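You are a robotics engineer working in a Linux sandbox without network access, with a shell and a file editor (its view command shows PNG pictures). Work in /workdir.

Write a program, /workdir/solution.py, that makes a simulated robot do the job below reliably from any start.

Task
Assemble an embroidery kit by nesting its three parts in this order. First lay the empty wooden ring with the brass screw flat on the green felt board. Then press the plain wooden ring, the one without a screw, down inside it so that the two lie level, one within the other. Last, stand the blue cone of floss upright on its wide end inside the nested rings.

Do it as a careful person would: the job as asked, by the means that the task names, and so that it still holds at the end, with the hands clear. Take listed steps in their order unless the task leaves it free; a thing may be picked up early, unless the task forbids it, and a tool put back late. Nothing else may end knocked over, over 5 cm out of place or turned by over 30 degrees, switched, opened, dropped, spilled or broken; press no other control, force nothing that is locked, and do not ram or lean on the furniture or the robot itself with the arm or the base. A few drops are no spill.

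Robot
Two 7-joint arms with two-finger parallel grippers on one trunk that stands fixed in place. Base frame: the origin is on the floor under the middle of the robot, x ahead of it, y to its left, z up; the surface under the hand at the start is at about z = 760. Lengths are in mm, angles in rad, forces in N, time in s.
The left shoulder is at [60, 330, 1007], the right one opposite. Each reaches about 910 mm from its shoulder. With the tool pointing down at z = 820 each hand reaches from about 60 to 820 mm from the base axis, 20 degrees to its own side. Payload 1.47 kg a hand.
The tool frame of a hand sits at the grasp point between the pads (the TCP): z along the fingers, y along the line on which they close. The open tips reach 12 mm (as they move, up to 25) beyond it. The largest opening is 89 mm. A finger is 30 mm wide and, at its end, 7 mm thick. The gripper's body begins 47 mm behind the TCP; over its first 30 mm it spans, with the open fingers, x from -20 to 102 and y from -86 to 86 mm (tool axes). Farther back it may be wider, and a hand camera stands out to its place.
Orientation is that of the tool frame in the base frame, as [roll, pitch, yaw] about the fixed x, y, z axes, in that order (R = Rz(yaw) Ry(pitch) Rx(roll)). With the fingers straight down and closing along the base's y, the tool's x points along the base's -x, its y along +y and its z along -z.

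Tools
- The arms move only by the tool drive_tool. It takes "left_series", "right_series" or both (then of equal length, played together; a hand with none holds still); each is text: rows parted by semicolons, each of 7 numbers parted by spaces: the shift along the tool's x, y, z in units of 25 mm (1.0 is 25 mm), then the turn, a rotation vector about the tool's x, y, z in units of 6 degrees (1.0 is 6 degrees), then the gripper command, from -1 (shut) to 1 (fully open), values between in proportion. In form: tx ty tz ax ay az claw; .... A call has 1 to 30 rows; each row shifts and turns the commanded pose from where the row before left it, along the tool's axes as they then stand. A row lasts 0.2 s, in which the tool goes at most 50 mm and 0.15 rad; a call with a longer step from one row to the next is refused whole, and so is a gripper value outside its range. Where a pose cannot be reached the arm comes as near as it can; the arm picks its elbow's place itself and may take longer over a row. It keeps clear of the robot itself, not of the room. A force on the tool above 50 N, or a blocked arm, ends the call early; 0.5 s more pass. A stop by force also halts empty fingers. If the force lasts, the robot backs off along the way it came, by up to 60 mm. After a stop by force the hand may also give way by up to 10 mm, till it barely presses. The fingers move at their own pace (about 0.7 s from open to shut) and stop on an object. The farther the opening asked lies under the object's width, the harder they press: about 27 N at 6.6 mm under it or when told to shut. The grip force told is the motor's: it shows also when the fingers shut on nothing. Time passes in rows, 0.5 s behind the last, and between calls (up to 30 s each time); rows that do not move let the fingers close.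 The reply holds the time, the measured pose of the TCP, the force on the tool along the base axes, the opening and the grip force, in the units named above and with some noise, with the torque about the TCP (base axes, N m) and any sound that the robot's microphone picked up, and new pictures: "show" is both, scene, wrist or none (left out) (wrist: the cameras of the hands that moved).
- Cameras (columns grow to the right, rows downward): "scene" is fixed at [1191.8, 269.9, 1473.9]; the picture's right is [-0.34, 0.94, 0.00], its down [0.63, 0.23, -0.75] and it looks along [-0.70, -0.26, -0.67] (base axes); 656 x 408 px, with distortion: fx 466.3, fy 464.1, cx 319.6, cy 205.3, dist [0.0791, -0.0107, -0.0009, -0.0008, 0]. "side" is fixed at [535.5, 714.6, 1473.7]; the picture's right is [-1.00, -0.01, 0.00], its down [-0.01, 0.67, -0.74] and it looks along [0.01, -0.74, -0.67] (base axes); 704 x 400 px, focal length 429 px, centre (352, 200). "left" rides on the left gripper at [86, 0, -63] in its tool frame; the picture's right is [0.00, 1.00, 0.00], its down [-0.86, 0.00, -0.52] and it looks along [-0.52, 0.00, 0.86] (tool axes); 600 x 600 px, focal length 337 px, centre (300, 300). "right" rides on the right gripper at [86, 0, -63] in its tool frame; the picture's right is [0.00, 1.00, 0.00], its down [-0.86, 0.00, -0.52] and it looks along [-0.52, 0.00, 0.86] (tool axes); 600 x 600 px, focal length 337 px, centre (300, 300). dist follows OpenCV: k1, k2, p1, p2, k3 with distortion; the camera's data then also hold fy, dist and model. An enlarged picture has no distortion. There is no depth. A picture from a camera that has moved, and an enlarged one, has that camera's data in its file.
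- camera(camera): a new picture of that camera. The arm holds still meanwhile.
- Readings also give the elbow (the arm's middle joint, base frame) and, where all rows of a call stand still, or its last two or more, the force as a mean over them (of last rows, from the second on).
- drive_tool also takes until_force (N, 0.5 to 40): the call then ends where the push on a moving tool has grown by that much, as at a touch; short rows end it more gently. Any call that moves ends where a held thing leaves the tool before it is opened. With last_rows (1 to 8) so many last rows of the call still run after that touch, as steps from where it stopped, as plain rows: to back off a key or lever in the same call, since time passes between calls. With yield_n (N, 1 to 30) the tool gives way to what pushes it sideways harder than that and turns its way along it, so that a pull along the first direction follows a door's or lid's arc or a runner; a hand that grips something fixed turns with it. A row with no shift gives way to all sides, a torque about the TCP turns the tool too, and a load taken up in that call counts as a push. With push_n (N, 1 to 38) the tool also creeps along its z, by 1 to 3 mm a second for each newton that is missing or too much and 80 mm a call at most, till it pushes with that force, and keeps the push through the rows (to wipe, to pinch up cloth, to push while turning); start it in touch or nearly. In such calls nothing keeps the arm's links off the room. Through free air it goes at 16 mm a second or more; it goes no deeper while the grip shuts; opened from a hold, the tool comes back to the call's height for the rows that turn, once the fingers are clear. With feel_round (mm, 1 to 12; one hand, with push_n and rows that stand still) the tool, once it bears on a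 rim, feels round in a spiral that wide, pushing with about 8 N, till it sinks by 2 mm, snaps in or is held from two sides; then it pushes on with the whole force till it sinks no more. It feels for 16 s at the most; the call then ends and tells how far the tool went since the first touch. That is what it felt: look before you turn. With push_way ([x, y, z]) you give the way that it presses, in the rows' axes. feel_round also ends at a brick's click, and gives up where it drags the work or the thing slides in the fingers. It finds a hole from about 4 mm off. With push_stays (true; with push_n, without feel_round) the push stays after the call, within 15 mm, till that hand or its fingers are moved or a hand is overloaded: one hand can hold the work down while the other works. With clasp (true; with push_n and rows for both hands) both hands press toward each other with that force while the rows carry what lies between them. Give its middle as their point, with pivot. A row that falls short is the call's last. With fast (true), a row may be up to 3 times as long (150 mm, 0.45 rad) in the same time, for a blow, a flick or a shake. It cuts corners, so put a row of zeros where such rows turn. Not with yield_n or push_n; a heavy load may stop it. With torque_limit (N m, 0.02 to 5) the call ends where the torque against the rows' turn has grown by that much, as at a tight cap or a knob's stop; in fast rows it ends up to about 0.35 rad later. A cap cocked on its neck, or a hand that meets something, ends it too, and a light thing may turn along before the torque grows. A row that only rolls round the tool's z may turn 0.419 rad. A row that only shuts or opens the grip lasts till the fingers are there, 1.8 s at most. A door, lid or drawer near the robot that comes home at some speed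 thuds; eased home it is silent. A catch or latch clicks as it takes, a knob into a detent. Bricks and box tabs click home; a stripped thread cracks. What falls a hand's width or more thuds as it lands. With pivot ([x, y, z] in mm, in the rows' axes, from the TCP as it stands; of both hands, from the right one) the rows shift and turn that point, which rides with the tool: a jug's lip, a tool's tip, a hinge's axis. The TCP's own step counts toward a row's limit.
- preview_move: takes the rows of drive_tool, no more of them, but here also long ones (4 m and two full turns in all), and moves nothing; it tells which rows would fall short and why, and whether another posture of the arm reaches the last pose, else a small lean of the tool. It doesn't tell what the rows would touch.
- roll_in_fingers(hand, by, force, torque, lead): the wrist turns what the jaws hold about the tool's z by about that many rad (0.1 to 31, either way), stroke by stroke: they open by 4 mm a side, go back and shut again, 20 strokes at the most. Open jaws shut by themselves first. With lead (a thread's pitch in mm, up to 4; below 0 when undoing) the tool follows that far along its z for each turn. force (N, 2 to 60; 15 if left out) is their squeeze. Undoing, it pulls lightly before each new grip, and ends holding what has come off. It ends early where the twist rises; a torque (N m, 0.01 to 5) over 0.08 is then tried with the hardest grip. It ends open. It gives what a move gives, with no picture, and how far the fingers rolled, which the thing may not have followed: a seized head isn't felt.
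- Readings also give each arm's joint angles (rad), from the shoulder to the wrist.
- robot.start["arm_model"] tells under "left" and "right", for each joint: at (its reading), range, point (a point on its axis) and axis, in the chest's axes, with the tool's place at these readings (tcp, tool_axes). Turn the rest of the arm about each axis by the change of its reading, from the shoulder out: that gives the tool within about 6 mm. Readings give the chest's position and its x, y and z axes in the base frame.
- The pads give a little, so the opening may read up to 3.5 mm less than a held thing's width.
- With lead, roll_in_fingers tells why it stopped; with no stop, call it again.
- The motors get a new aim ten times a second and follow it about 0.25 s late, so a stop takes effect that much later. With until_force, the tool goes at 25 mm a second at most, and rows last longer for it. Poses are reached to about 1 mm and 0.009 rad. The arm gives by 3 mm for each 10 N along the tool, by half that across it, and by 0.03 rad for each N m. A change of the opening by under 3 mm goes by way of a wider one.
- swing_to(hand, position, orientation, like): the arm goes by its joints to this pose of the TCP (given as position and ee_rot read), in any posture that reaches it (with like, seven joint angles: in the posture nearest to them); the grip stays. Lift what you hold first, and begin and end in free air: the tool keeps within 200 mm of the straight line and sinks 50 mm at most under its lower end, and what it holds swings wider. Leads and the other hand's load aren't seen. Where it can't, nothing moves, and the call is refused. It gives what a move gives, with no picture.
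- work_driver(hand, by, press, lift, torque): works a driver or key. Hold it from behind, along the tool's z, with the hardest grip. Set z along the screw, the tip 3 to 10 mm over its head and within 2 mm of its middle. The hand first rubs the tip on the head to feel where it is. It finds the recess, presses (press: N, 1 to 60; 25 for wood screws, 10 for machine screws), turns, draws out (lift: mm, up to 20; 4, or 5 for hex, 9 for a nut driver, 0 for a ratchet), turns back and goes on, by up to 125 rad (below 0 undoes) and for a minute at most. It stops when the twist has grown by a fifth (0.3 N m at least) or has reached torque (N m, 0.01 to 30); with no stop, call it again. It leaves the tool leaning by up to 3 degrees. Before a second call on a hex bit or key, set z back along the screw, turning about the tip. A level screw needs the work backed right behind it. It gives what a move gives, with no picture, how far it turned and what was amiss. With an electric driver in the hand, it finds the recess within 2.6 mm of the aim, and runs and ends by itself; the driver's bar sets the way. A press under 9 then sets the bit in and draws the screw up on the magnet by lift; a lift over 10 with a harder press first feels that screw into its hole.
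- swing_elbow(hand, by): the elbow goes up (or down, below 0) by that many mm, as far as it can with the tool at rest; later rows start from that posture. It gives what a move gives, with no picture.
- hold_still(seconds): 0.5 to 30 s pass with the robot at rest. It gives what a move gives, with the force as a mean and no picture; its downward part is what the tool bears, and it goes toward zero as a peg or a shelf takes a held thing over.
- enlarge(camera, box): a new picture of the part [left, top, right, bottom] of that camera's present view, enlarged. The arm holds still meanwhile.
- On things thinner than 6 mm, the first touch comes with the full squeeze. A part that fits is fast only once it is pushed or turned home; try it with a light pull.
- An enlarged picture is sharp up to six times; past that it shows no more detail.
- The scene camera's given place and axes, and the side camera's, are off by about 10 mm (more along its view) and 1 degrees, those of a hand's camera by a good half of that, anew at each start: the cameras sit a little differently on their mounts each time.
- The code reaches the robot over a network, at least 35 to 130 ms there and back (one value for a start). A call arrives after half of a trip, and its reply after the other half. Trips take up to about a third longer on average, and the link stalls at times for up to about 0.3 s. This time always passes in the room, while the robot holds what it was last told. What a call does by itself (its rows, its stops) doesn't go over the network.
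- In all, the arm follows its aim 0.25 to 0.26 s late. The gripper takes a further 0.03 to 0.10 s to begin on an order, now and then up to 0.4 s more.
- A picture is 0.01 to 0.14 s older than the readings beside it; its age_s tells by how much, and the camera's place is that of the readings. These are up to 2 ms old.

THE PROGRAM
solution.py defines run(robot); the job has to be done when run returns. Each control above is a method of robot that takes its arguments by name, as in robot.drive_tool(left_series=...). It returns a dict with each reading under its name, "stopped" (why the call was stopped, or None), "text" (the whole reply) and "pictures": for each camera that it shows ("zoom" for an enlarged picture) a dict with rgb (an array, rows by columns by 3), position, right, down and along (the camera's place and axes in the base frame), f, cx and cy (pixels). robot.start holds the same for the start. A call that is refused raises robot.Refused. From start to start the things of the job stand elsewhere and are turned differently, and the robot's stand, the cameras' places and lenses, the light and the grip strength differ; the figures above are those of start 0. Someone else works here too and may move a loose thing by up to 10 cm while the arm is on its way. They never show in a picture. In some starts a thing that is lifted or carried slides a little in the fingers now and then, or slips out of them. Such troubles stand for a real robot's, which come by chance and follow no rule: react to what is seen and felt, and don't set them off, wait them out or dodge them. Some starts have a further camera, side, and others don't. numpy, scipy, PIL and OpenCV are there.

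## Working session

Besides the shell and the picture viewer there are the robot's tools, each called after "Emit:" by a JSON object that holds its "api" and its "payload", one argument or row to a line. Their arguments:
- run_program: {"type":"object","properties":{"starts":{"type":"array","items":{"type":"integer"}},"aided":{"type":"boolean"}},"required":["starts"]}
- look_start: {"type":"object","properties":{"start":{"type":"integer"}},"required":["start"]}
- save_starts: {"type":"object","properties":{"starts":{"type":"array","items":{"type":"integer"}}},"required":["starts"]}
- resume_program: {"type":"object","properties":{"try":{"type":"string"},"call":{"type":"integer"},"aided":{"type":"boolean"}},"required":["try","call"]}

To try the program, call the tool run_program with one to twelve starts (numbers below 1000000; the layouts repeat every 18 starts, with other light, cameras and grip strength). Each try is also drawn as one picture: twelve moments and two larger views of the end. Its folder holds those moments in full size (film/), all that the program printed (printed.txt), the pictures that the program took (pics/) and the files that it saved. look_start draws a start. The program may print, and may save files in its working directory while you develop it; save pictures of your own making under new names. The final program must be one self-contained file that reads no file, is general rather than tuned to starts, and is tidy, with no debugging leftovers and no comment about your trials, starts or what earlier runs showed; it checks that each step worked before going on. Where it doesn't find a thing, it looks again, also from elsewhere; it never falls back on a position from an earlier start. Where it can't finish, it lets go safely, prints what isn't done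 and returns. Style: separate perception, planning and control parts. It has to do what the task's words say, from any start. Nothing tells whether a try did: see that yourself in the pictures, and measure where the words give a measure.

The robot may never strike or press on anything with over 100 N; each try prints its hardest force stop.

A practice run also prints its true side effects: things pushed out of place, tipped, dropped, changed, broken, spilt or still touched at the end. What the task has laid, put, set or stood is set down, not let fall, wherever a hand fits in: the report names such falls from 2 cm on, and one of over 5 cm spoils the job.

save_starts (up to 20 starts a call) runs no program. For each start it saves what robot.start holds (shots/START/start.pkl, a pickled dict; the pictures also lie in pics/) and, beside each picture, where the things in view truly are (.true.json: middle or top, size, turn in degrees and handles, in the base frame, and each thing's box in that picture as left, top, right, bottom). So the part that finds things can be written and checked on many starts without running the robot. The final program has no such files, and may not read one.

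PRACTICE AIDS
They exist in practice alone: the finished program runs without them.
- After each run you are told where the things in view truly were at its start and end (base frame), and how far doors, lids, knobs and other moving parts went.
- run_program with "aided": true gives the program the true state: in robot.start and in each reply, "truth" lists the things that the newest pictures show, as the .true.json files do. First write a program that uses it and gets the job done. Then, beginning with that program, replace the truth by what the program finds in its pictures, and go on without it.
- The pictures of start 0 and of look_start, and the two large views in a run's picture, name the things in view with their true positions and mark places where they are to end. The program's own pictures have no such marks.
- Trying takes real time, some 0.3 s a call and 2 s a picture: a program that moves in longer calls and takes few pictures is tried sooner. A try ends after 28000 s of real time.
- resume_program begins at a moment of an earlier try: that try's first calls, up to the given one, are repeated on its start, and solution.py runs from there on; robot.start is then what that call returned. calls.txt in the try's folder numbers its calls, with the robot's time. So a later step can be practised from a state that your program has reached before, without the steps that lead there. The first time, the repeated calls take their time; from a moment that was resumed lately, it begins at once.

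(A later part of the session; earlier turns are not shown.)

```bash
cd /workdir/dev; sed -n 1,420p p1_perception.py
```

```text
# ======================================================================================
# Perception
# ======================================================================================

MAP_CORNER = np.array([240.0, -780.0])      # the part of the table that is searched
MAP_SIZE = np.array([800.0, 1560.0])
MOUNT_SPREAD = np.array([7.0, 7.0, 9.0, 0.012, 0.012, 0.012])
NEARBY = 190.0                              # farther from the camera's aim, things are not measured

# How far a fit may move each entry of a ring's pose.
FLAT = [20, 20, 2.5, 0.012, 0.012, 0]
LOOSE = [20, 20, 12, 0.25, 0.25, 0]


def ramp(value, low, high):
    return np.clip((value - low) / (high - low), 0, 1).astype(np.float32)


def map_points(cell, height):
    """The points of the table map, indexed by x, then y."""
    x, y = (MAP_CORNER[k] + np.arange(0, MAP_SIZE[k], cell) for k in (0, 1))
    return np.stack(np.broadcast_arrays(x[:, None], y[None, :], height), axis=-1)


def correlate(image, kernel):
    return cv2.filter2D(image.astype(np.float32), -1, kernel.astype(np.float32),
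                        borderType=cv2.BORDER_CONSTANT)


class Lens:
    """Where a picture was taken from. A mount is a shift and a turn in the camera's own axes."""

    def __init__(self, picture, mount=np.zeros(6)):
        self.picture = picture
        given = np.array([picture["right"], picture["down"], picture["along"]])
        self.eye = np.asarray(picture["position"], float) + mount[:3] @ given
        self.axes = rotation(mount[3:]) @ given
        self.focal = np.array([picture["f"], picture.get("fy", picture["f"])])
        self.centre = np.array([picture["cx"], picture["cy"]]) - 0.5
        self.dist = picture.get("dist")

    def project(self, points):
        local = (points - self.eye) @ self.axes.T
        flat = np.clip(local[..., :2] / np.maximum(local[..., 2:], 1.0), -20, 20)
        if self.dist is not None:
            k1, k2, p1, p2, k3 = self.dist
            x, y = flat[..., 0], flat[..., 1]
            r2 = np.minimum(x * x + y * y, 1.5)
            tangential = np.stack([2 * p1 * x * y + p2 * (r2 + 2 * x * x),
                                   2 * p2 * x * y + p1 * (r2 + 2 * y * y)], axis=-1)
            flat = flat * (1 + r2 * (k1 + r2 * (k2 + r2 * k3)))[..., None] + tangential
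        return flat * self.focal + self.centre

    def ray_at(self, pixel, height):
        """The point at this height that a pixel shows, leaving distortion aside."""
        ray = np.r_[(pixel - self.centre) / self.focal, 1.0] @ self.axes
        return self.eye + ray * (height - self.eye[2]) / min(ray[2], -1e-3)


def table_colour(picture):
    """The colour of the bare table in this camera, against which all colours are judged."""
    rgb = picture["rgb"]
    points = map_points(8.0, TABLE_GUESS)[22:60, 35:-35].reshape(-1, 3)
    pixels = np.round(Lens(picture).project(points)).astype(int)
    pixels = pixels[((pixels >= 0) & (pixels < rgb.shape[1::-1])).all(axis=1)]
    colours = rgb[pixels[:, 1], pixels[:, 0]] if len(pixels) > 200 else rgb.reshape(-1, 3)
    brightness = colours.sum(axis=1)
    return np.median(colours[brightness >= np.median(brightness)], axis=0)


class View(Lens):
    """A picture, with how wooden, felt-green and blue each pixel is, and which pixels are hidden."""

    def __init__(self, picture, white, mount=np.zeros(6)):
        super().__init__(picture, mount)
        self.colour = (picture["rgb"] / white).astype(np.float32)
        red, blue, lit = self.hues(0.6)
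        self.cues = {
            "wood": ramp(red, 0.09, 0.19) * ramp(-blue, 0.08, 0.20),
            "tinge": ramp(red - blue, 0.10, 0.35) * ramp(red, 0.0, 0.08),
            "felt": ramp(-red, 0.06, 0.14) * ramp(-blue, -0.25, -0.15),
            "bare": ramp(-np.hypot(red, blue), -0.11, -0.07) * ramp(lit, 0.45, 0.6),
        }
        red, blue, lit = self.hues(1.3)     # the floss is finely striped
        self.cues["blue"] = ramp(blue + 0.3 * red, 0.12, 0.18) * ramp(-red, 0.0, 0.06) * ramp(lit, 0.06, 0.12)
        self.hidden = np.zeros(red.shape, np.uint8)
        self.hidden[[0, -1], :] = self.hidden[:, [0, -1]] = 1

    def hues(self, blur):
        """How much redder and bluer than green each pixel is, and how bright."""
        colour = cv2.GaussianBlur(self.colour, (0, 0), blur)
        logs = np.log(colour + 0.02)
        return logs[..., 0] - logs[..., 1], logs[..., 2] - logs[..., 1], colour.max(axis=2)

    def sample(self, image, pixels):
        return map_coordinates(image, [pixels[..., 1], pixels[..., 0]], order=1,
                               mode="nearest", output=np.float32)

    def read(self, cue, points, hidden=None):
        """A cue at these points, and whether each of them is in sight."""
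        pixels = self.project(points)
        seen = self.sample(self.hidden if hidden is None else hidden, pixels) == 0
        return self.sample(self.cues[cue], pixels) * seen, seen

    def cover(self, mask, points):
        hull = cv2.convexHull(np.round(self.project(points)).astype(np.int32))
        cv2.fillConvexPoly(mask, hull, 1)

    def hide_fingers(self, tool, opening, slack):
        """Mark the pixels that the fingers and their links may cover."""
        inner, tip = opening / 2, tip_reach(opening)
        sections = [(tip + slack, inner - slack, inner + 7 + slack),
                    (tip - 45, inner - slack, inner + 17 + slack),
                    (-47, -slack if opening < 60 else 20, 88)]
        for sign, pair in itertools.product((1, -1), zip(sections, sections[1:])):
            corners = [(x, sign * y, z) for z, *span in pair for y in span
                       for x in (-16 - slack, 16 + slack)]
            self.cover(self.hidden, tool[:3] + np.array(corners) @ tool_axes(tool).T)
        self.hidden[-40:] = 1

    def hiding(self, ring, pose, slack=0.6):
        """The hidden pixels together with those that a ring covers."""
        mask = self.hidden.copy()
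        angles = np.linspace(0, 2 * np.pi, 49)
        rise = (ring.half_height + slack) * axes_of(pose)[:, 2]
        rims = np.array([ring.circle(pose, angles, a * (ring.half_wall + slack)) + b * rise
                         for a in (1, -1) for b in (1, -1)])
        for k in range(len(angles) - 1):
            self.cover(mask, rims[:, k:k + 2].reshape(-1, 3))
        return mask


@dataclass
class Edges:
    """Edges of a shape that were found in one picture."""
    index: np.ndarray
    pixels: np.ndarray
    normals: np.ndarray
    looked_for: int

    def misfit(self, lens, shape, pose):
        points = shape.outline(pose, lens.eye)[0][self.index]
        return ((lens.project(points) - self.pixels) * self.normals).sum(axis=1)


@dataclass
class Fit:
    pose: np.ndarray
    edges: Edges
    matched: int                            # outline points that lie on an edge

    @property
    def share(self):
        return self.matched / max(self.edges.looked_for, 1)

    def holds(self, least_matched, least_share):
        return self.matched >= least_matched and self.share > least_share


def trace(view, shape, pose, reach, hidden):
    """Look for the shape's edges within reach pixels of where this pose puts them."""
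    points, tangents, outward = shape.outline(pose, view.eye)
    start = view.project(points)
    along = view.project(points + 0.1 * tangents) - start
    normals = along[:, ::-1] * [1, -1] / (np.linalg.norm(along, axis=1)[:, None] + 1e-9)
    normals *= np.sign(((view.project(points + 0.1 * outward) - start) * normals).sum(1))[:, None]

    steps = np.arange(-reach - 3, reach + 3.01, 0.25)
    inside = uniform_filter1d(
        view.sample(view.cues[shape.cue], start[:, None] + steps[:, None] * normals[:, None]), 9, axis=1)
    drop = inside[:, 6:-18] - inside[:, 18:-6]
    rough = steps[12 + (drop * (1 - 0.3 * np.abs(steps[12:-12]) / reach)).argmax(axis=1)]

    # The edge lies where the colour is halfway between that of the shape and its background.
    window = start[:, None] + (rough[:, None] + np.arange(-2, 2.01, 0.25))[..., None] * normals[:, None]
    colours = np.stack([view.sample(view.colour[..., k], window) for k in range(3)], axis=-1)
    colours -= colours[:, -1:]
    mix = np.clip((colours * colours[:, :1]).sum(-1) / ((colours[:, :1] ** 2).sum(-1) + 1e-9), 0, 1)
    offsets = rough - 2 + 0.125 * (mix[:, 1:] + mix[:, :-1]).sum(axis=1)

    in_sight = np.all([view.sample(hidden, start + step * normals) == 0 for step in (-2, 0, 2)], axis=0)
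    found = in_sight & (drop.max(axis=1) > 0.5) & (view.sample(hidden, window).max(axis=1) == 0)
    pixels = start + offsets[:, None] * normals
    return Edges(np.flatnonzero(found), pixels[found], normals[found], int(in_sight.sum()))


def fit_edges(view, shape, guess, limits, reaches=(10, 6, 3), hidden=None):
    """Move a shape onto its edges, changing each entry of its pose by no more than its limit."""
    hidden = view.hidden if hidden is None else hidden
    limits, change = np.asarray(limits, float), np.zeros(6)
    for reach in reaches:
        edges = trace(view, shape, guess + change * limits, reach, hidden)
        change = least_squares(
            lambda c: np.r_[edges.misfit(view, shape, guess + np.tanh(c) * limits), 2 * c],
            np.arctanh(np.clip(change, -0.9, 0.9)), loss="soft_l1" if reach > 8 else "cauchy",
            f_scale=max(0.6, reach / 6), max_nfev=20).x
        change = np.tanh(change)
    pose = guess + change * limits
    return Fit(pose, edges, int((np.abs(edges.misfit(view, shape, pose)) < 1.2).sum()))


def peaks(score, cell, height, least, count):
    """The best places of a map of scores, well apart from each other."""
    score, found = score.copy(), []
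    while len(found) < count and score.max() > least:
        i, j = np.unravel_index(score.argmax(), score.shape)
        found.append((float(score[i, j]), np.r_[MAP_CORNER + cell * np.array([i, j]), height]))
        cv2.circle(score, (int(j), int(i)), int(12 / cell), 0, -1)
    return found


def spot_board(view, table):
    """Score and rough pose of the likeliest board in a picture, or None."""
    cell = 4.0
    felt, seen = view.read("felt", map_points(cell, table + BOARD.thickness))
    evidence = 2 * felt - seen
    span = np.arange(-40, 41) * cell
    offsets = np.stack(np.broadcast_arrays(span[:, None], span[None, :], 0.0), axis=-1)
    found = []
    for yaw in np.arange(0, np.pi, np.pi / 30):
        margin = BOARD.margin(make_pose(np.zeros(3), yaw), offsets)
        body = (margin > 0) & (np.linalg.norm(offsets, axis=-1) > 45)
        border = (margin <= 0) & (margin > -16)
        score = correlate(evidence, body) + correlate(np.minimum(-evidence, 0.3), border)
        found += [(value, make_pose(place, yaw))
                  for value, place in peaks(score / body.sum(), cell, table, 0.25, 1)]
    return max(found, key=lambda item: item[0], default=None)


def fit_board(view, guess, calibrated=True, hidden=None):
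    """The board's fit near a guess, or None."""
    limits = [40, 40, 2.5, 0.012, 0.012, 0.3] if calibrated else [40, 40, 30, 0.05, 0.05, 0.3]
    fit = fit_edges(view, BOARD, guess, limits, (20, 10, 5, 3), hidden)
    return fit if fit.holds(30, 0.55) else None


def find_board(view, table, calibrated=True, hidden=None):
    spot = spot_board(view, table)
    return spot and fit_board(view, spot[1], calibrated, hidden)


def solve_mount(sightings, table):
    """A hand camera's true mount from its views of the board.

    Returns the mount, the board's pose and the typical misfit of the worst view in pixels.
    """
    def misfits(values):
        result = []
        for view, fit in sightings:
            yaw = values[8] + np.pi * np.round((fit.pose[5] - values[8]) / np.pi)
            result.append(fit.edges.misfit(Lens(view.picture, values[:6]), BOARD,
                                           make_pose([*values[6:8], table], yaw)))
        return result

    values = np.r_[np.zeros(6), sightings[-1][1].pose[[0, 1, 5]]]
    for loss in ("soft_l1", "cauchy"):
        values = least_squares(lambda v: np.concatenate([*misfits(v), v[:6] / MOUNT_SPREAD]), values,
                               loss=loss, f_scale=0.6, x_scale=np.r_[MOUNT_SPREAD, 10, 10, 0.02]).x
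    return (values[:6], make_pose([*values[6:8], table], values[8]),
            max(np.median(np.abs(m)) for m in misfits(values)))


def spot_rings(view, ring, height, hidden=None, count=4):
    """Scores and rough places of empty rings of about this size at this height."""
    cell = 2.0
    wood, seen = view.read("tinge", map_points(cell, height), hidden)
    span = np.arange(-45, 46) * cell
    off_wall = np.abs(np.hypot(span[:, None], span[None, :]) - ring.radius)
    wall, beside = off_wall < 2, (off_wall > 11) & (off_wall < 16)
    score = (correlate(wood, wall) / np.maximum(correlate(seen, wall), 0.55 * wall.sum())
             - correlate(wood, beside) / np.maximum(correlate(seen, beside), 0.3 * beside.sum()))
    return peaks(score, cell, height, 0.25, count)


def could_rest(ring, pose, world):
    """Whether a ring in this pose touches something and sinks into nothing."""
    underside = ring.circle(pose) - ring.half_height * UP
    return ((underside[:, 2] - world.ground(underside)).min() > -3.5
            and (underside[:, 2] - world.surface(underside, without=ring)).min() < 3.5)


def find_ring(view, ring, world, hidden, near, guesses=()):
    """The best fit of this ring where it rests near a place, or None.

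    A ring of another size fits only at a height at which nothing could rest, which rules it out.
    """
    options = []
    places = [*guesses, *(place for _, place in spot_rings(view, ring, world.table + 10, hidden))]
    for place in (place for place in places if apart(place, near) < NEARBY):
        fit = fit_edges(view, ring, world.laid_flat(ring, place), FLAT, hidden=hidden)
        if fit.holds(55, 0.35):
            options.append((fit.share + 0.08, fit))
        if fit.share < 0.85:
            fit = fit_edges(view, ring, at_height(make_pose(place[:3]), world.ground(place[:3]) + 10),
                            LOOSE, hidden=hidden)
            if fit.holds(55, 0.6) and could_rest(ring, fit.pose, world):
                options.append((fit.share, fit))
    return max(options, key=lambda option: option[0], default=(0, None))[1]


def find_rings(view, world, hidden, near):
    """The poses of the rings near a place, be they apart, nested or one on the other."""
    outer = find_ring(view, OUTER, world, hidden, near, [world.poses[OUTER]] if OUTER in world.poses else [])
    if outer is None:
        inner = find_ring(view, INNER, world, hidden, near)
    else:
        scene = replace(world, poses={**world.poses, OUTER: outer.pose})
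        inner = find_ring(view, INNER, scene, hidden | view.hiding(OUTER, outer.pose), near, [outer.pose])
        if inner and apart(inner.pose, outer.pose) < OUTER.radius + INNER.radius:
            outer = find_ring(view, OUTER, world, hidden | view.hiding(INNER, inner.pose), near, [outer.pose])
    return {ring: fit.pose for ring, fit in ((OUTER, outer), (INNER, inner)) if fit and fit.share > 0.55}


def find_screw(view, pose):
    """Bearing of the brass screw that sticks out of a ring, or None."""
    angles = np.radians(np.arange(0, 360, 2))
    outside = np.array([OUTER.circle(pose, angles, extra) for extra in (5.5, 7.0, 8.5)])
    pixels = view.project(outside)
    colour = np.stack([view.sample(view.colour[..., k], pixels) for k in range(3)], axis=-1) + 0.02
    brass = ramp(np.log(colour[..., 1] / colour[..., 2]), 0.15, 0.35)
    brass *= view.sample(view.hiding(OUTER, pose), pixels) == 0
    profile = uniform_filter1d(brass.mean(axis=0), 9, mode="wrap")
    return float(angles[profile.argmax()]) if profile.max() > 0.12 else None


def fit_held_ring(view, ring, guess, grip_point, hidden):
    """The pose of a ring in the fingers, allowing for its having slid or swung there, or None."""
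    fit = fit_edges(view, ring, guess, LOOSE, (8, 5, 3), hidden)
    if fit.share < 0.7:
        axes, trials = axes_of(guess), []
        swings = np.linspace(-0.5, 0.5, 21)
        for about_x, about_y, sink in itertools.product(swings, swings, (-3.0, 0.0, 3.0)):
            swing = rotation([about_x, about_y, 0.0])
            middle = grip_point + swing @ (guess[:3] - grip_point) + sink * UP
            pose = make_pose(middle, 0.0, lean_towards(swing @ axes[:, 2]))
            wood, seen = view.read("wood", ring.circle(pose), hidden)
            trials.append((wood.sum() / max(seen.sum(), 50), pose))
        again = fit_edges(view, ring, max(trials, key=lambda trial: trial[0])[1], LOOSE,
                          (16, 10, 5, 3), hidden)
        fit = max(fit, again, key=lambda option: option.share)
    return fit.pose if fit.holds(45, 0.5) else None


class BlueBlob:
    """A blue patch, described by how far it extends in each direction of the picture."""
    directions = heading(np.linspace(0, 2 * np.pi, 36, endpoint=False))[:, :2]

    def __init__(self, view, pixels):
        self.view, self.middle = view, pixels.mean(axis=0)
        hull = cv2.convexHull(pixels.astype(np.int32))[:, 0].astype(float)
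        extents = hull @ self.directions.T
        self.extents = extents.max(axis=0) + 0.5
        self.size = np.sqrt(len(pixels))
        self.free = view.sample(view.hidden, hull[extents.argmax(axis=0)] + 3 * self.directions) == 0

    def misfit(self, pose):
        """Misfit of the cone at this pose, in hundredths of the patch's size.

        The patch spans at least the winding's near half and at most the whole of it.
        """
        most, least = ((self.view.project(points) @ self.directions.T).max(axis=0) - self.extents
                       for points in CONE.winding(pose, self.view.eye))
        return (np.minimum(most, 0) + np.maximum(least, 0) * self.free) * 100 / self.size

    def fit(self, pose_at, freedoms):
        """The typical misfit and the best pose; pose_at takes one value of about 1 per freedom."""
        result = least_squares(lambda c: np.r_[self.misfit(pose_at(c)), 2 * c], np.zeros(freedoms),
                               loss="soft_l1", f_scale=2.0, max_nfev=40)
        return float(np.sqrt(2 * result.cost / len(self.directions))), pose_at(result.x)

    def fit_standing(self, ground):
        guess = at_height(make_pose(self.view.ray_at(self.middle, ground + 40)), ground)
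        return self.fit(lambda c: shifted(guess, np.r_[80 * c, 0.0]), 2)

    def fit_lying(self, ground, yaw):
        middle = self.view.ray_at(self.middle, ground + CONE.radius)
        guess = make_pose(middle - 40 * heading(yaw), yaw, (0.0, CONE.lying_lean))
        return self.fit(lambda c: guess + c * [80, 80, 3, 0, 0.06, 2], 6)


def blue_blobs(view, count=4):
    mask = ((view.cues["blue"] > 0.5) & (view.hidden == 0)).astype(np.uint8)
    mask = cv2.morphologyEx(mask, cv2.MORPH_OPEN, np.ones((3, 3)))
    total, labels, stats, _ = cv2.connectedComponentsWithStats(
        cv2.morphologyEx(mask, cv2.MORPH_CLOSE, np.ones((3, 3))))
    largest = sorted(range(1, total), key=lambda k: -stats[k, cv2.CC_STAT_AREA])[:count]
    return [BlueBlob(view, np.argwhere(labels == k)[:, ::-1])
            for k in largest if stats[k, cv2.CC_STAT_AREA] > 80]


def find_cone(view, world, tolerance=4.0):
    """Misfit and pose of the cone, standing or lying, or None."""
    found = []
    for blob in blue_blobs(view):
        middle = view.ray_at(blob.middle, world.table + 40)
        if blob.free.mean() < 0.7 or np.any(np.abs(middle[:2] - MAP_CORNER - MAP_SIZE / 2) > MAP_SIZE / 2):
            continue
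        ground = float(world.ground(middle))
        found.append(blob.fit_standing(ground))
        if found[-1][0] > tolerance / 2:
            found += [blob.fit_lying(ground, yaw) for yaw in np.arange(6) * np.pi / 3]
    best = min(found, key=lambda item: item[0], default=None)
    return best if best and best[0] < tolerance else None


def fit_held_cone(view, guess, tool):
    """The pose of the cone in the fingers, where it may have slid or swung between the pads, or None."""
    axes = axes_of(tool)

    def pose_at(change):
        swing = rotation(0.05 * change[3] * axes[:, 1])
        place = tool[:3] + swing @ (guess - tool)[:3] + axes @ (change[:3] * [4, 3, 5])
        return make_pose(place, 0.0, lean_towards(swing @ axes_of(guess)[:, 2]))

    fits = [blob.fit(pose_at, 4) for blob in blue_blobs(view, count=2)]
    misfit, pose = min(fits, key=lambda item: item[0], default=(np.inf, None))
    return pose if misfit < 4 else None


def find_all(view, world, place):
```

```bash
cd /workdir/dev; sed -n '421,$p' p1_perception.py
```

```text
    """The poses of the kit's parts that a calibrated view shows near a place."""
    board = find_board(view, world.table)
    found = {BOARD: at_height(make_pose(board.pose[:3], board.pose[5]), world.table)} if board else {}
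    world = replace(world, poses={**world.poses, **found})
    hidden = view.hidden.copy()
    cone = find_cone(view, world)
    if cone:
        found[CONE] = cone[1]
        view.cover(hidden, CONE.hull(cone[1]))
    found.update(find_rings(view, world, hidden, place))
    return {thing: pose for thing, pose in found.items() if apart(pose, place) < NEARBY}


def spot(thing, views, world):
    """Rough poses of a thing from distant or uncalibrated views, the likeliest first."""
    votes = []
    for view in views:
        if thing is BOARD:
            votes += filter(None, [spot_board(view, world.table)])
        elif thing is CONE:
            found = find_cone(view, world, tolerance=9.0)
            votes += [(1 / (1 + found[0]), found[1])] if found else []
        else:
            votes += [(score ** 2, make_pose(place))
                      for score, place in spot_rings(view, thing, world.table + 7)]
    places = []
    while votes:
        backing = [sum(score for score, other in votes if apart(pose, other) < 45) + own
                   for own, pose in votes]
        places.append(votes[int(np.argmax(backing))][1])
        votes = [vote for vote in votes if apart(vote[1], places[-1]) >= 45]
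    return places


def free_places(view, table, radius):
    """Places with bare table all round them in this view."""
    cell = 8.0
    points = map_points(cell, table)
    bare = (view.read("bare", points)[0] > 0.5).astype(np.uint8)
    return points[cv2.distanceTransform(bare, cv2.DIST_L2, 5) * cell > radius]
```

```bash
cd /workdir/dev; cat p2_planning.py p3_control.py
```

```text
# ======================================================================================
# Planning
# ======================================================================================

SAFE_HEIGHT = 140.0                         # of the TCP over the table: clear of all that stands there
CARRY_HEIGHT = 36.0                         # of a carried thing's underside over the table
RING_OPENING = 24.0
GRIP_DEPTH = {OUTER: 7.5, INNER: 4.5}       # the plain ring's lower half must be free to enter
CONE_GRIP_HEIGHT = 64.0

# Balls (x, y, z, radius in tool axes) that enclose a hand with nearly shut fingers.
HAND_BALLS = np.array([(0, 0, 5, 28), (0, 0, -25, 35), (0, 45, -55, 30), (0, -45, -55, 30),
                       (0, 0, -95, 55), (50, 0, -75, 28), (86, 0, -68, 26), (-40, 0, -120, 35)], float)


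class Arm:
    """What one arm can reach, and where its camera looks."""

    def __init__(self, start, side):
        model, chest = start["arm_model"][side], np.array(start["chest axes"])
        joints = np.array(start["chest position"]) + np.array(model["point"]) @ chest
        tool = measured_pose(start, side)
        self.side = side
        self.shoulder = joints[1]
        self.length = np.linalg.norm(joints[3] - joints[1]) + np.linalg.norm(joints[5] - joints[3])
        wrist = (joints[5] - tool[:3]) @ tool_axes(tool)
        self.wrist_back, self.wrist_aside = -wrist[2], np.hypot(wrist[0], wrist[1])
        # The last joint limits the tool's yaw, counted from the way the arm points.
        spin = np.sign(np.array(model["axis"][6]) @ chest @ UP)
        self.yaw_window = np.sort(tool[5] - bearing(tool[:3] - self.shoulder)
                                  + spin * (np.array(model["range"][6]) - model["at"][6]))
        camera = Lens(start["pictures"][side])
        self.eye = (camera.eye - tool[:3]) @ axes_of(tool)
        self.sight = (camera.axes[2] - 0.16 * camera.axes[1]) @ axes_of(tool)   # just over the fingers

    def yaws(self, place, margin=0.4):
        low, high = bearing(place[:3] - self.shoulder) + self.yaw_window
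        return np.linspace(low + margin, high - margin, 28)

    def strain(self, tool):
        """0 for an easy pose, growing as the arm stretches or folds, infinite beyond its reach."""
        along = tool_axes(tool)[:, 2]
        span = tool[:3] - self.wrist_back * along - self.shoulder
        reach = np.hypot(np.linalg.norm(np.cross(span, along)) - self.wrist_aside, span @ along)
        slack = self.length - reach
        return np.inf if slack < 8 else max(0.0, 80 - slack, 270 - reach) / 35

    def parking(self, table, yaw):
        place = np.array([self.shoulder[0] + 250, 1.7 * self.shoulder[1], table + 260])
        return make_pose(place, np.clip(yaw, *self.yaws(place, margin=0.7)[[0, -1]]))


def measured_pose(reply, side, near_yaw=0.0):
    axes = Rotation.from_euler("xyz", reply[f"{side}_ee_rot"]).as_matrix()
    return pose_from(reply[f"{side}_position"], axes @ FINGERS_DOWN, near_yaw)


@dataclass
class Grip:
    """Where a held thing's origin and axis lie relative to the tool."""
    offset: np.ndarray
    axis: np.ndarray

    @classmethod
    def between(cls, tool, pose):
        return cls((pose[:3] - tool[:3]) @ axes_of(tool), axes_of(pose)[:, 2] @ axes_of(tool))

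    def thing(self, tool):
        """The thing's pose when the tool is there."""
        axes = axes_of(tool)
        return make_pose(tool[:3] + axes @ self.offset, 0.0, lean_towards(axes @ self.axis))

    def tool(self, place, yaw):
        """The tool pose with this yaw that holds the thing upright at the place."""
        tool = make_pose(place[:3], yaw, -lean_towards(self.axis))
        return shifted(tool, -axes_of(tool) @ self.offset)


@dataclass
class Transfer:
    """Tool poses for moving a thing: where it is gripped, the way through the air, where it lands."""
    pick: np.ndarray
    route: list
    place: np.ndarray

    def path(self, table):
        return [above(self.pick, table), self.pick, *self.route, self.place, above(self.place, table)]


def above(tool, table):
    return at_height(tool, max(tool[2], table + SAFE_HEIGHT))


def underside(thing):
    """Height of a flat or standing thing's origin over what it rests on."""
    return 0.0 if thing is CONE else thing.half_height


def viewpoints(arm, target, distance, yaw, tilt, table):
    """Tool poses that aim the hand's camera at the target, nearest to the wished yaw first."""
    outward = bearing(target[:3] - arm.shoulder)
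    options = []
    for option, lean_out in itertools.product(arm.yaws(target, margin=0.5), (0.0, 0.2, 0.4, 0.6)):
        lean = lean_out * heading(outward - option - np.pi / 2)[:2] + [0.0, -tilt]
        tool = make_pose(target[:3], option, lean)
        sight = axes_of(tool) @ arm.sight
        tool = shifted(tool, -axes_of(tool) @ arm.eye - distance * sight)
        tool = shifted(tool, sight * max(table + SAFE_HEIGHT - tool[2], 0) / sight[2])
        if sight[2] < -0.7:
            options.append((abs(option - yaw) + 3 * lean_out + arm.strain(tool), tool))
    return [tool for cost, tool in sorted(options, key=lambda item: item[0]) if cost < np.inf]


def board_spot(arm, board):
    """A point on the felt, a little nearer to the arm than the board's middle."""
    return board[:3] + 40 * heading(bearing(arm.shoulder - board[:3])) + BOARD.thickness * UP


def fingertips(tool, openings):
    """Points of the fingers' ends at each of the openings."""
    local = [(x, sign * (opening / 2 + y), tip_reach(opening)) for opening in openings
             for sign in (1, -1) for y in (0, 3.5, 7) for x in (-15, -7, 0, 7, 15)]
    return tool[:3] + np.array(local) @ tool_axes(tool).T


def raised_clear(tool, openings, world, thing):
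    """The tool pose, raised as far as needed to keep the fingertips off what lies there."""
    tips = fingertips(tool, openings)
    return shifted(tool, UP * max(0.0, (world.surface(tips, without=thing) + 1.2 - tips[:, 2]).max()))


def ring_pinch(ring, pose, yaw, side, world):
    """The tool pose that pinches the ring's wall on that side, and how deep it gets hold."""
    point = ring.circle(pose, yaw + side * np.pi / 2)
    tips = point[2] + ring.half_height - GRIP_DEPTH[ring]
    wished = at_height(make_pose(point, yaw), tips + tip_reach(6))
    tool = raised_clear(wished, (6, 15, RING_OPENING), world, ring)
    return tool, GRIP_DEPTH[ring] - (tool[2] - wished[2])


def ring_picks(arm, ring, world):
    """Costs and poses of the ways to pinch a ring, away from the screw and rather on the near side."""
    pose = world.poses[ring]
    for yaw, side in itertools.product(arm.yaws(pose), (1, -1)):
        tool, depth = ring_pinch(ring, pose, yaw, side, world)
        angle = bearing(tool[:3] - pose[:3])
        cost = np.cos(angle) + 0.5 * (GRIP_DEPTH[ring] - depth)
        if ring is OUTER and world.screw is not None:
            from_screw = abs(wrap(angle - world.screw))
            cost += np.inf if from_screw < 0.65 else 0.4 * (from_screw > np.pi - 0.3)
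        if depth > 3.2:
            yield cost, tool


def cone_picks(arm, world):
    """Costs and poses of the ways to grip the cone across its axis."""
    pose = world.poses[CONE]
    if slant(pose) < 0.7:
        tilts = (0.0, 0.3, 0.45, 0.6, 0.72, -0.5, -0.8, -1.0)
        for yaw, tilt in itertools.product(arm.yaws(pose, margin=0.25), tilts):
            yield 2 * abs(tilt - 0.3), make_pose(CONE.along(pose, CONE_GRIP_HEIGHT), yaw, (0.0, -tilt))
        return
    low, high = arm.yaws(pose, margin=0.1)[[0, -1]]
    yaws = bearing(axes_of(pose)[:, 2]) + np.pi * np.arange(-4, 5)
    for yaw, tilt in itertools.product(yaws[(low < yaws) & (yaws < high)], (0.0, 0.35, -0.95, -1.05)):
        tool = make_pose(CONE.along(pose, 52.0), yaw, (0.0, -tilt))
        yield abs(tilt), raised_clear(tool, (36, 60, FULL_OPENING), world, CONE)


def routes(start, end):
    """Ways through the air: straight, bent to either side, or over the top of the cone."""
    middle = (start + end) / 2
    aside = np.cross(UP, heading(bearing(end[:3] - start[:3])))
    yield [start, end]
    for bend in (60, -60, 120, -120):
        yield [start, shifted(middle, bend * aside), end]
    yield [shifted(start, 85 * UP), shifted(end, 85 * UP)]


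def cone_clearance(path, grip, ring, world):
    """The least gap between the cone and the hand or its ring along the path."""
    if CONE not in world.poses or ring is CONE:
        return np.inf
    heights = np.linspace(10, CONE.height - 10, 6)
    cone, cone_radii = CONE.along(world.poses[CONE], heights), np.interp(heights, [0, 96], [25, 16])
    gap = np.inf
    for start, end in zip(path, path[1:]):
        for tool in np.linspace(start, end, 3 + int(np.linalg.norm(end[:3] - start[:3]) / 25)):
            balls = tool[:3] + HAND_BALLS[:, :3] @ tool_axes(tool).T
            distances = np.linalg.norm(balls[:, None] - cone, axis=-1) - HAND_BALLS[:, 3:] - cone_radii
            gap = min(gap, distances.min())
            if grip is not None:
                rim = ring.circle(grip.thing(tool), ring.angles[::4])
                gap = min(gap, (np.linalg.norm(rim[:, None] - cone, axis=-1) - 4 - cone_radii).min())
    return gap


def transfers(arm, thing, target, yaw_now, world):
    """Ways for this arm to bring a thing upright to the target point, the best first."""
    pose = world.poses[thing]
    place_at = target[:3] + underside(thing) * UP
    carry_at = np.r_[target[:2], world.table + CARRY_HEIGHT + underside(thing)]
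    options = []
    for cost, pick in cone_picks(arm, world) if thing is CONE else ring_picks(arm, thing, world):
        cost += 0.15 * abs(pick[5] - yaw_now) + arm.strain(pick)
        grip = Grip.between(pick, pose)
        if cost == np.inf or not -0.75 < -lean_towards(grip.axis)[1] < 1.35:
            continue
        for yaw in arm.yaws(target):
            over = grip.tool(carry_at, yaw)
            extra = 0.4 * abs(yaw - pick[5]) + arm.strain(over)
            if thing is INNER and world.screw is not None:
                extra += 1.0 * (abs(wrap(bearing(over[:3] - target[:3]) - world.screw)) < 0.5)
            if extra < np.inf:
                options.append((cost + extra, pick, grip, over))
    options.sort(key=lambda option: option[0])
    for wanted, detours in ((30.0, 1), (8.0, 5), (4.0, 6)):
        for _, pick, grip, over in options:
            place = grip.tool(place_at, over[5])
            if min(cone_clearance([tool, above(tool, world.table)], None, thing, world)
                   for tool in (pick, place)) < wanted:
                continue
            lifted = shifted(pick, UP * max(CARRY_HEIGHT + world.table - world.ground(pose[:3]), 20))
            for route in itertools.islice(routes(lifted, over), detours):
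                if cone_clearance(route, grip, thing, world) > wanted:
                    yield Transfer(pick, route, place)
                    break


def choose_arm(arms, thing, place, target):
    """The side of the arm that reaches the place, and if it can the target, with most ease."""
    extra = 150.0 if thing is CONE else 55.0

    def cost(arm):
        limit = arm.length + arm.wrist_aside + extra
        there, onward = apart(place, arm.shoulder), apart(target, arm.shoulder)
        return there > limit, max(there, onward)

    return min(arms, key=cost).side


# ======================================================================================
# Control
# ======================================================================================

FREE_STEP, CARRY_STEP, CLOSE_STEP, FEEL_STEP = 38.0, 22.0, 12.0, 2.0    # per row
TURN_STEP = 0.12
TOUCH_FORCE = 4.0


def series(poses, claw):
    """The rows that lead the tool through the poses."""
    rows = []
    for start, end in zip(poses, poses[1:]):
        axes = tool_axes(start)
        turn = Rotation.from_matrix(axes.T @ tool_axes(end)).as_rotvec(degrees=True)
        rows.append(" ".join(f"{v:.5f}" for v in (*((end - start)[:3] @ axes / 25), *(turn / 6), claw)))
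    return ";".join(rows)


def steps_needed(start, end, step, turn):
    change = end - start
    return max(1, int(np.ceil(max(np.linalg.norm(change[:3]) / step, np.linalg.norm(change[3:]) / turn))))


class Hand:
    """One arm with its gripper and camera. A move that does not arrive raises a Setback."""

    def __init__(self, robot, side):
        self.robot, self.side = robot, side
        self.arm = Arm(robot.start, side)
        self.white = table_colour(robot.start["pictures"][side])
        self.mount = None
        self.pose = self.aim = measured_pose(robot.start, side)
        self.opening = robot.start[f"{side}_finger_gap"]
        self.claw = 1.0
        self.load = None                    # the thing in the fingers
        self.grip = None
        self.parked = False

    def _drive(self, poses, **options):
        reply = self.robot.drive_tool(**{f"{self.side}_series": series(poses, self.claw)}, **options)
        miss = measured_pose(reply, self.side, poses[-1][5]) - poses[-1]
        arrived = np.linalg.norm(miss[:3]) < 6 and np.linalg.norm(miss[3:]) < 0.04
        self.pose = measured_pose(reply, self.side, poses[-1][5] if arrived else poses[len(poses) // 2][5])
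        # Rows count from the commanded pose, which the reading shows only roughly.
        self.aim = poses[-1] + 0.5 * miss if arrived and not reply["stopped"] else self.pose
        self.opening = reply[f"{self.side}_finger_gap"]
        self.parked = False
        if self.load is not None and self.opening < 2.0:
            raise Setback(f"the {self.load.name} has left the fingers")
        return reply["stopped"], arrived

    def reaches(self, path):
        """Whether the arm can follow the path from where it is."""
        poses = [self.aim]
        for goal in path:
            poses += list(np.linspace(poses[-1], goal, steps_needed(poses[-1], goal, 250, 0.8) + 1)[1:])
        try:
            reply = self.robot.preview_move(**{f"{self.side}_series": series(poses, self.claw)})
        except self.robot.Refused:
            return False
        return "fall short" not in reply["text"]

    def move(self, goal, step=FREE_STEP):
        """Go straight to a pose, easing in and out."""
        turn = TURN_STEP if self.load is None else 0.6 * TURN_STEP
        for legs in range(-(-steps_needed(self.aim, goal, step, turn) // 25), 0, -1):
            end = self.aim + (goal - self.aim) / legs
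            count = steps_needed(self.aim, end, step, turn)
            pace = np.r_[0.35, 0.7, np.ones(count - 1), 0.6, 0.25] if count > 1 else np.array([0.7, 0.3])
            shares = np.r_[0.0, np.cumsum(pace) / pace.sum(), 1.0]
            stopped, arrived = self._drive(self.aim + np.outer(shares, end - self.aim))
            if stopped or not arrived:
                raise Setback(f"the {self.side} hand did not arrive: {stopped or 'out of reach'}")

    def lower(self, depth, force=TOUCH_FORCE):
        """Feel straight down by at most this much. True if the tool touched something."""
        goal = shifted(self.aim, -depth * UP)
        poses = np.linspace(self.aim, goal, min(steps_needed(self.aim, goal, FEEL_STEP, 1), 30) + 1)
        stopped, arrived = self._drive(poses, until_force=force)
        if not (stopped or arrived):
            raise Setback(f"the {self.side} hand cannot reach that low")
        return bool(stopped)

    def feel_height(self, point):
        """The height of the surface at about this point, from a light touch with the shut fingers."""
        self.claw = -1.0
        self.move(make_pose(point + (tip_reach(0.0) + 25) * UP, self.aim[5]), CARRY_STEP)
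        if not self.lower(50):
            raise Setback(f"the {self.side} hand feels no surface")
        return self.pose[2] - tip_reach(0.0)

    def nudge(self, shift):
        self.move(shifted(self.aim, shift), CLOSE_STEP)

    def open_to(self, opening):
        self.load = self.grip = None
        self.claw = 2 * opening / FULL_OPENING - 1
        self._drive([self.aim, self.aim])

    def rise(self, table):
        if self.aim[2] < table + SAFE_HEIGHT - 5:
            self.move(above(self.aim, table), CARRY_STEP)

    def view(self, picture=None):
        """A new picture from this hand's camera, or the given one, ready for measuring."""
        picture = picture or self.robot.camera(camera=self.side)["pictures"][self.side]
        view = View(picture, self.white, np.zeros(6) if self.mount is None else self.mount)
        view.hide_fingers(self.pose, self.opening, slack=12.0 if self.mount is None else 2.5)
        return view

    def look_at(self, target, table, distance=250.0, yaw=None, tilt=0.0):
        """Aim the camera at a place on the table and take a picture; None if it is out of reach."""
        self.rise(table)
        self.claw = 1.0
        options = viewpoints(self.arm, np.r_[target[:2], table], distance,
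                             self.aim[5] if yaw is None else yaw, tilt, table)
        tool = next((tool for tool in options[:40:2] if self.reaches([tool])), None)
        if tool is None:
            return None
        self.move(tool)
        if self.opening < FULL_OPENING - 3:
            self.open_to(FULL_OPENING)
        return self.view()

    def park(self, table):
        if not self.parked:
            self.rise(table)
            self.move(self.arm.parking(table, self.aim[5]))
            self.parked = True
```

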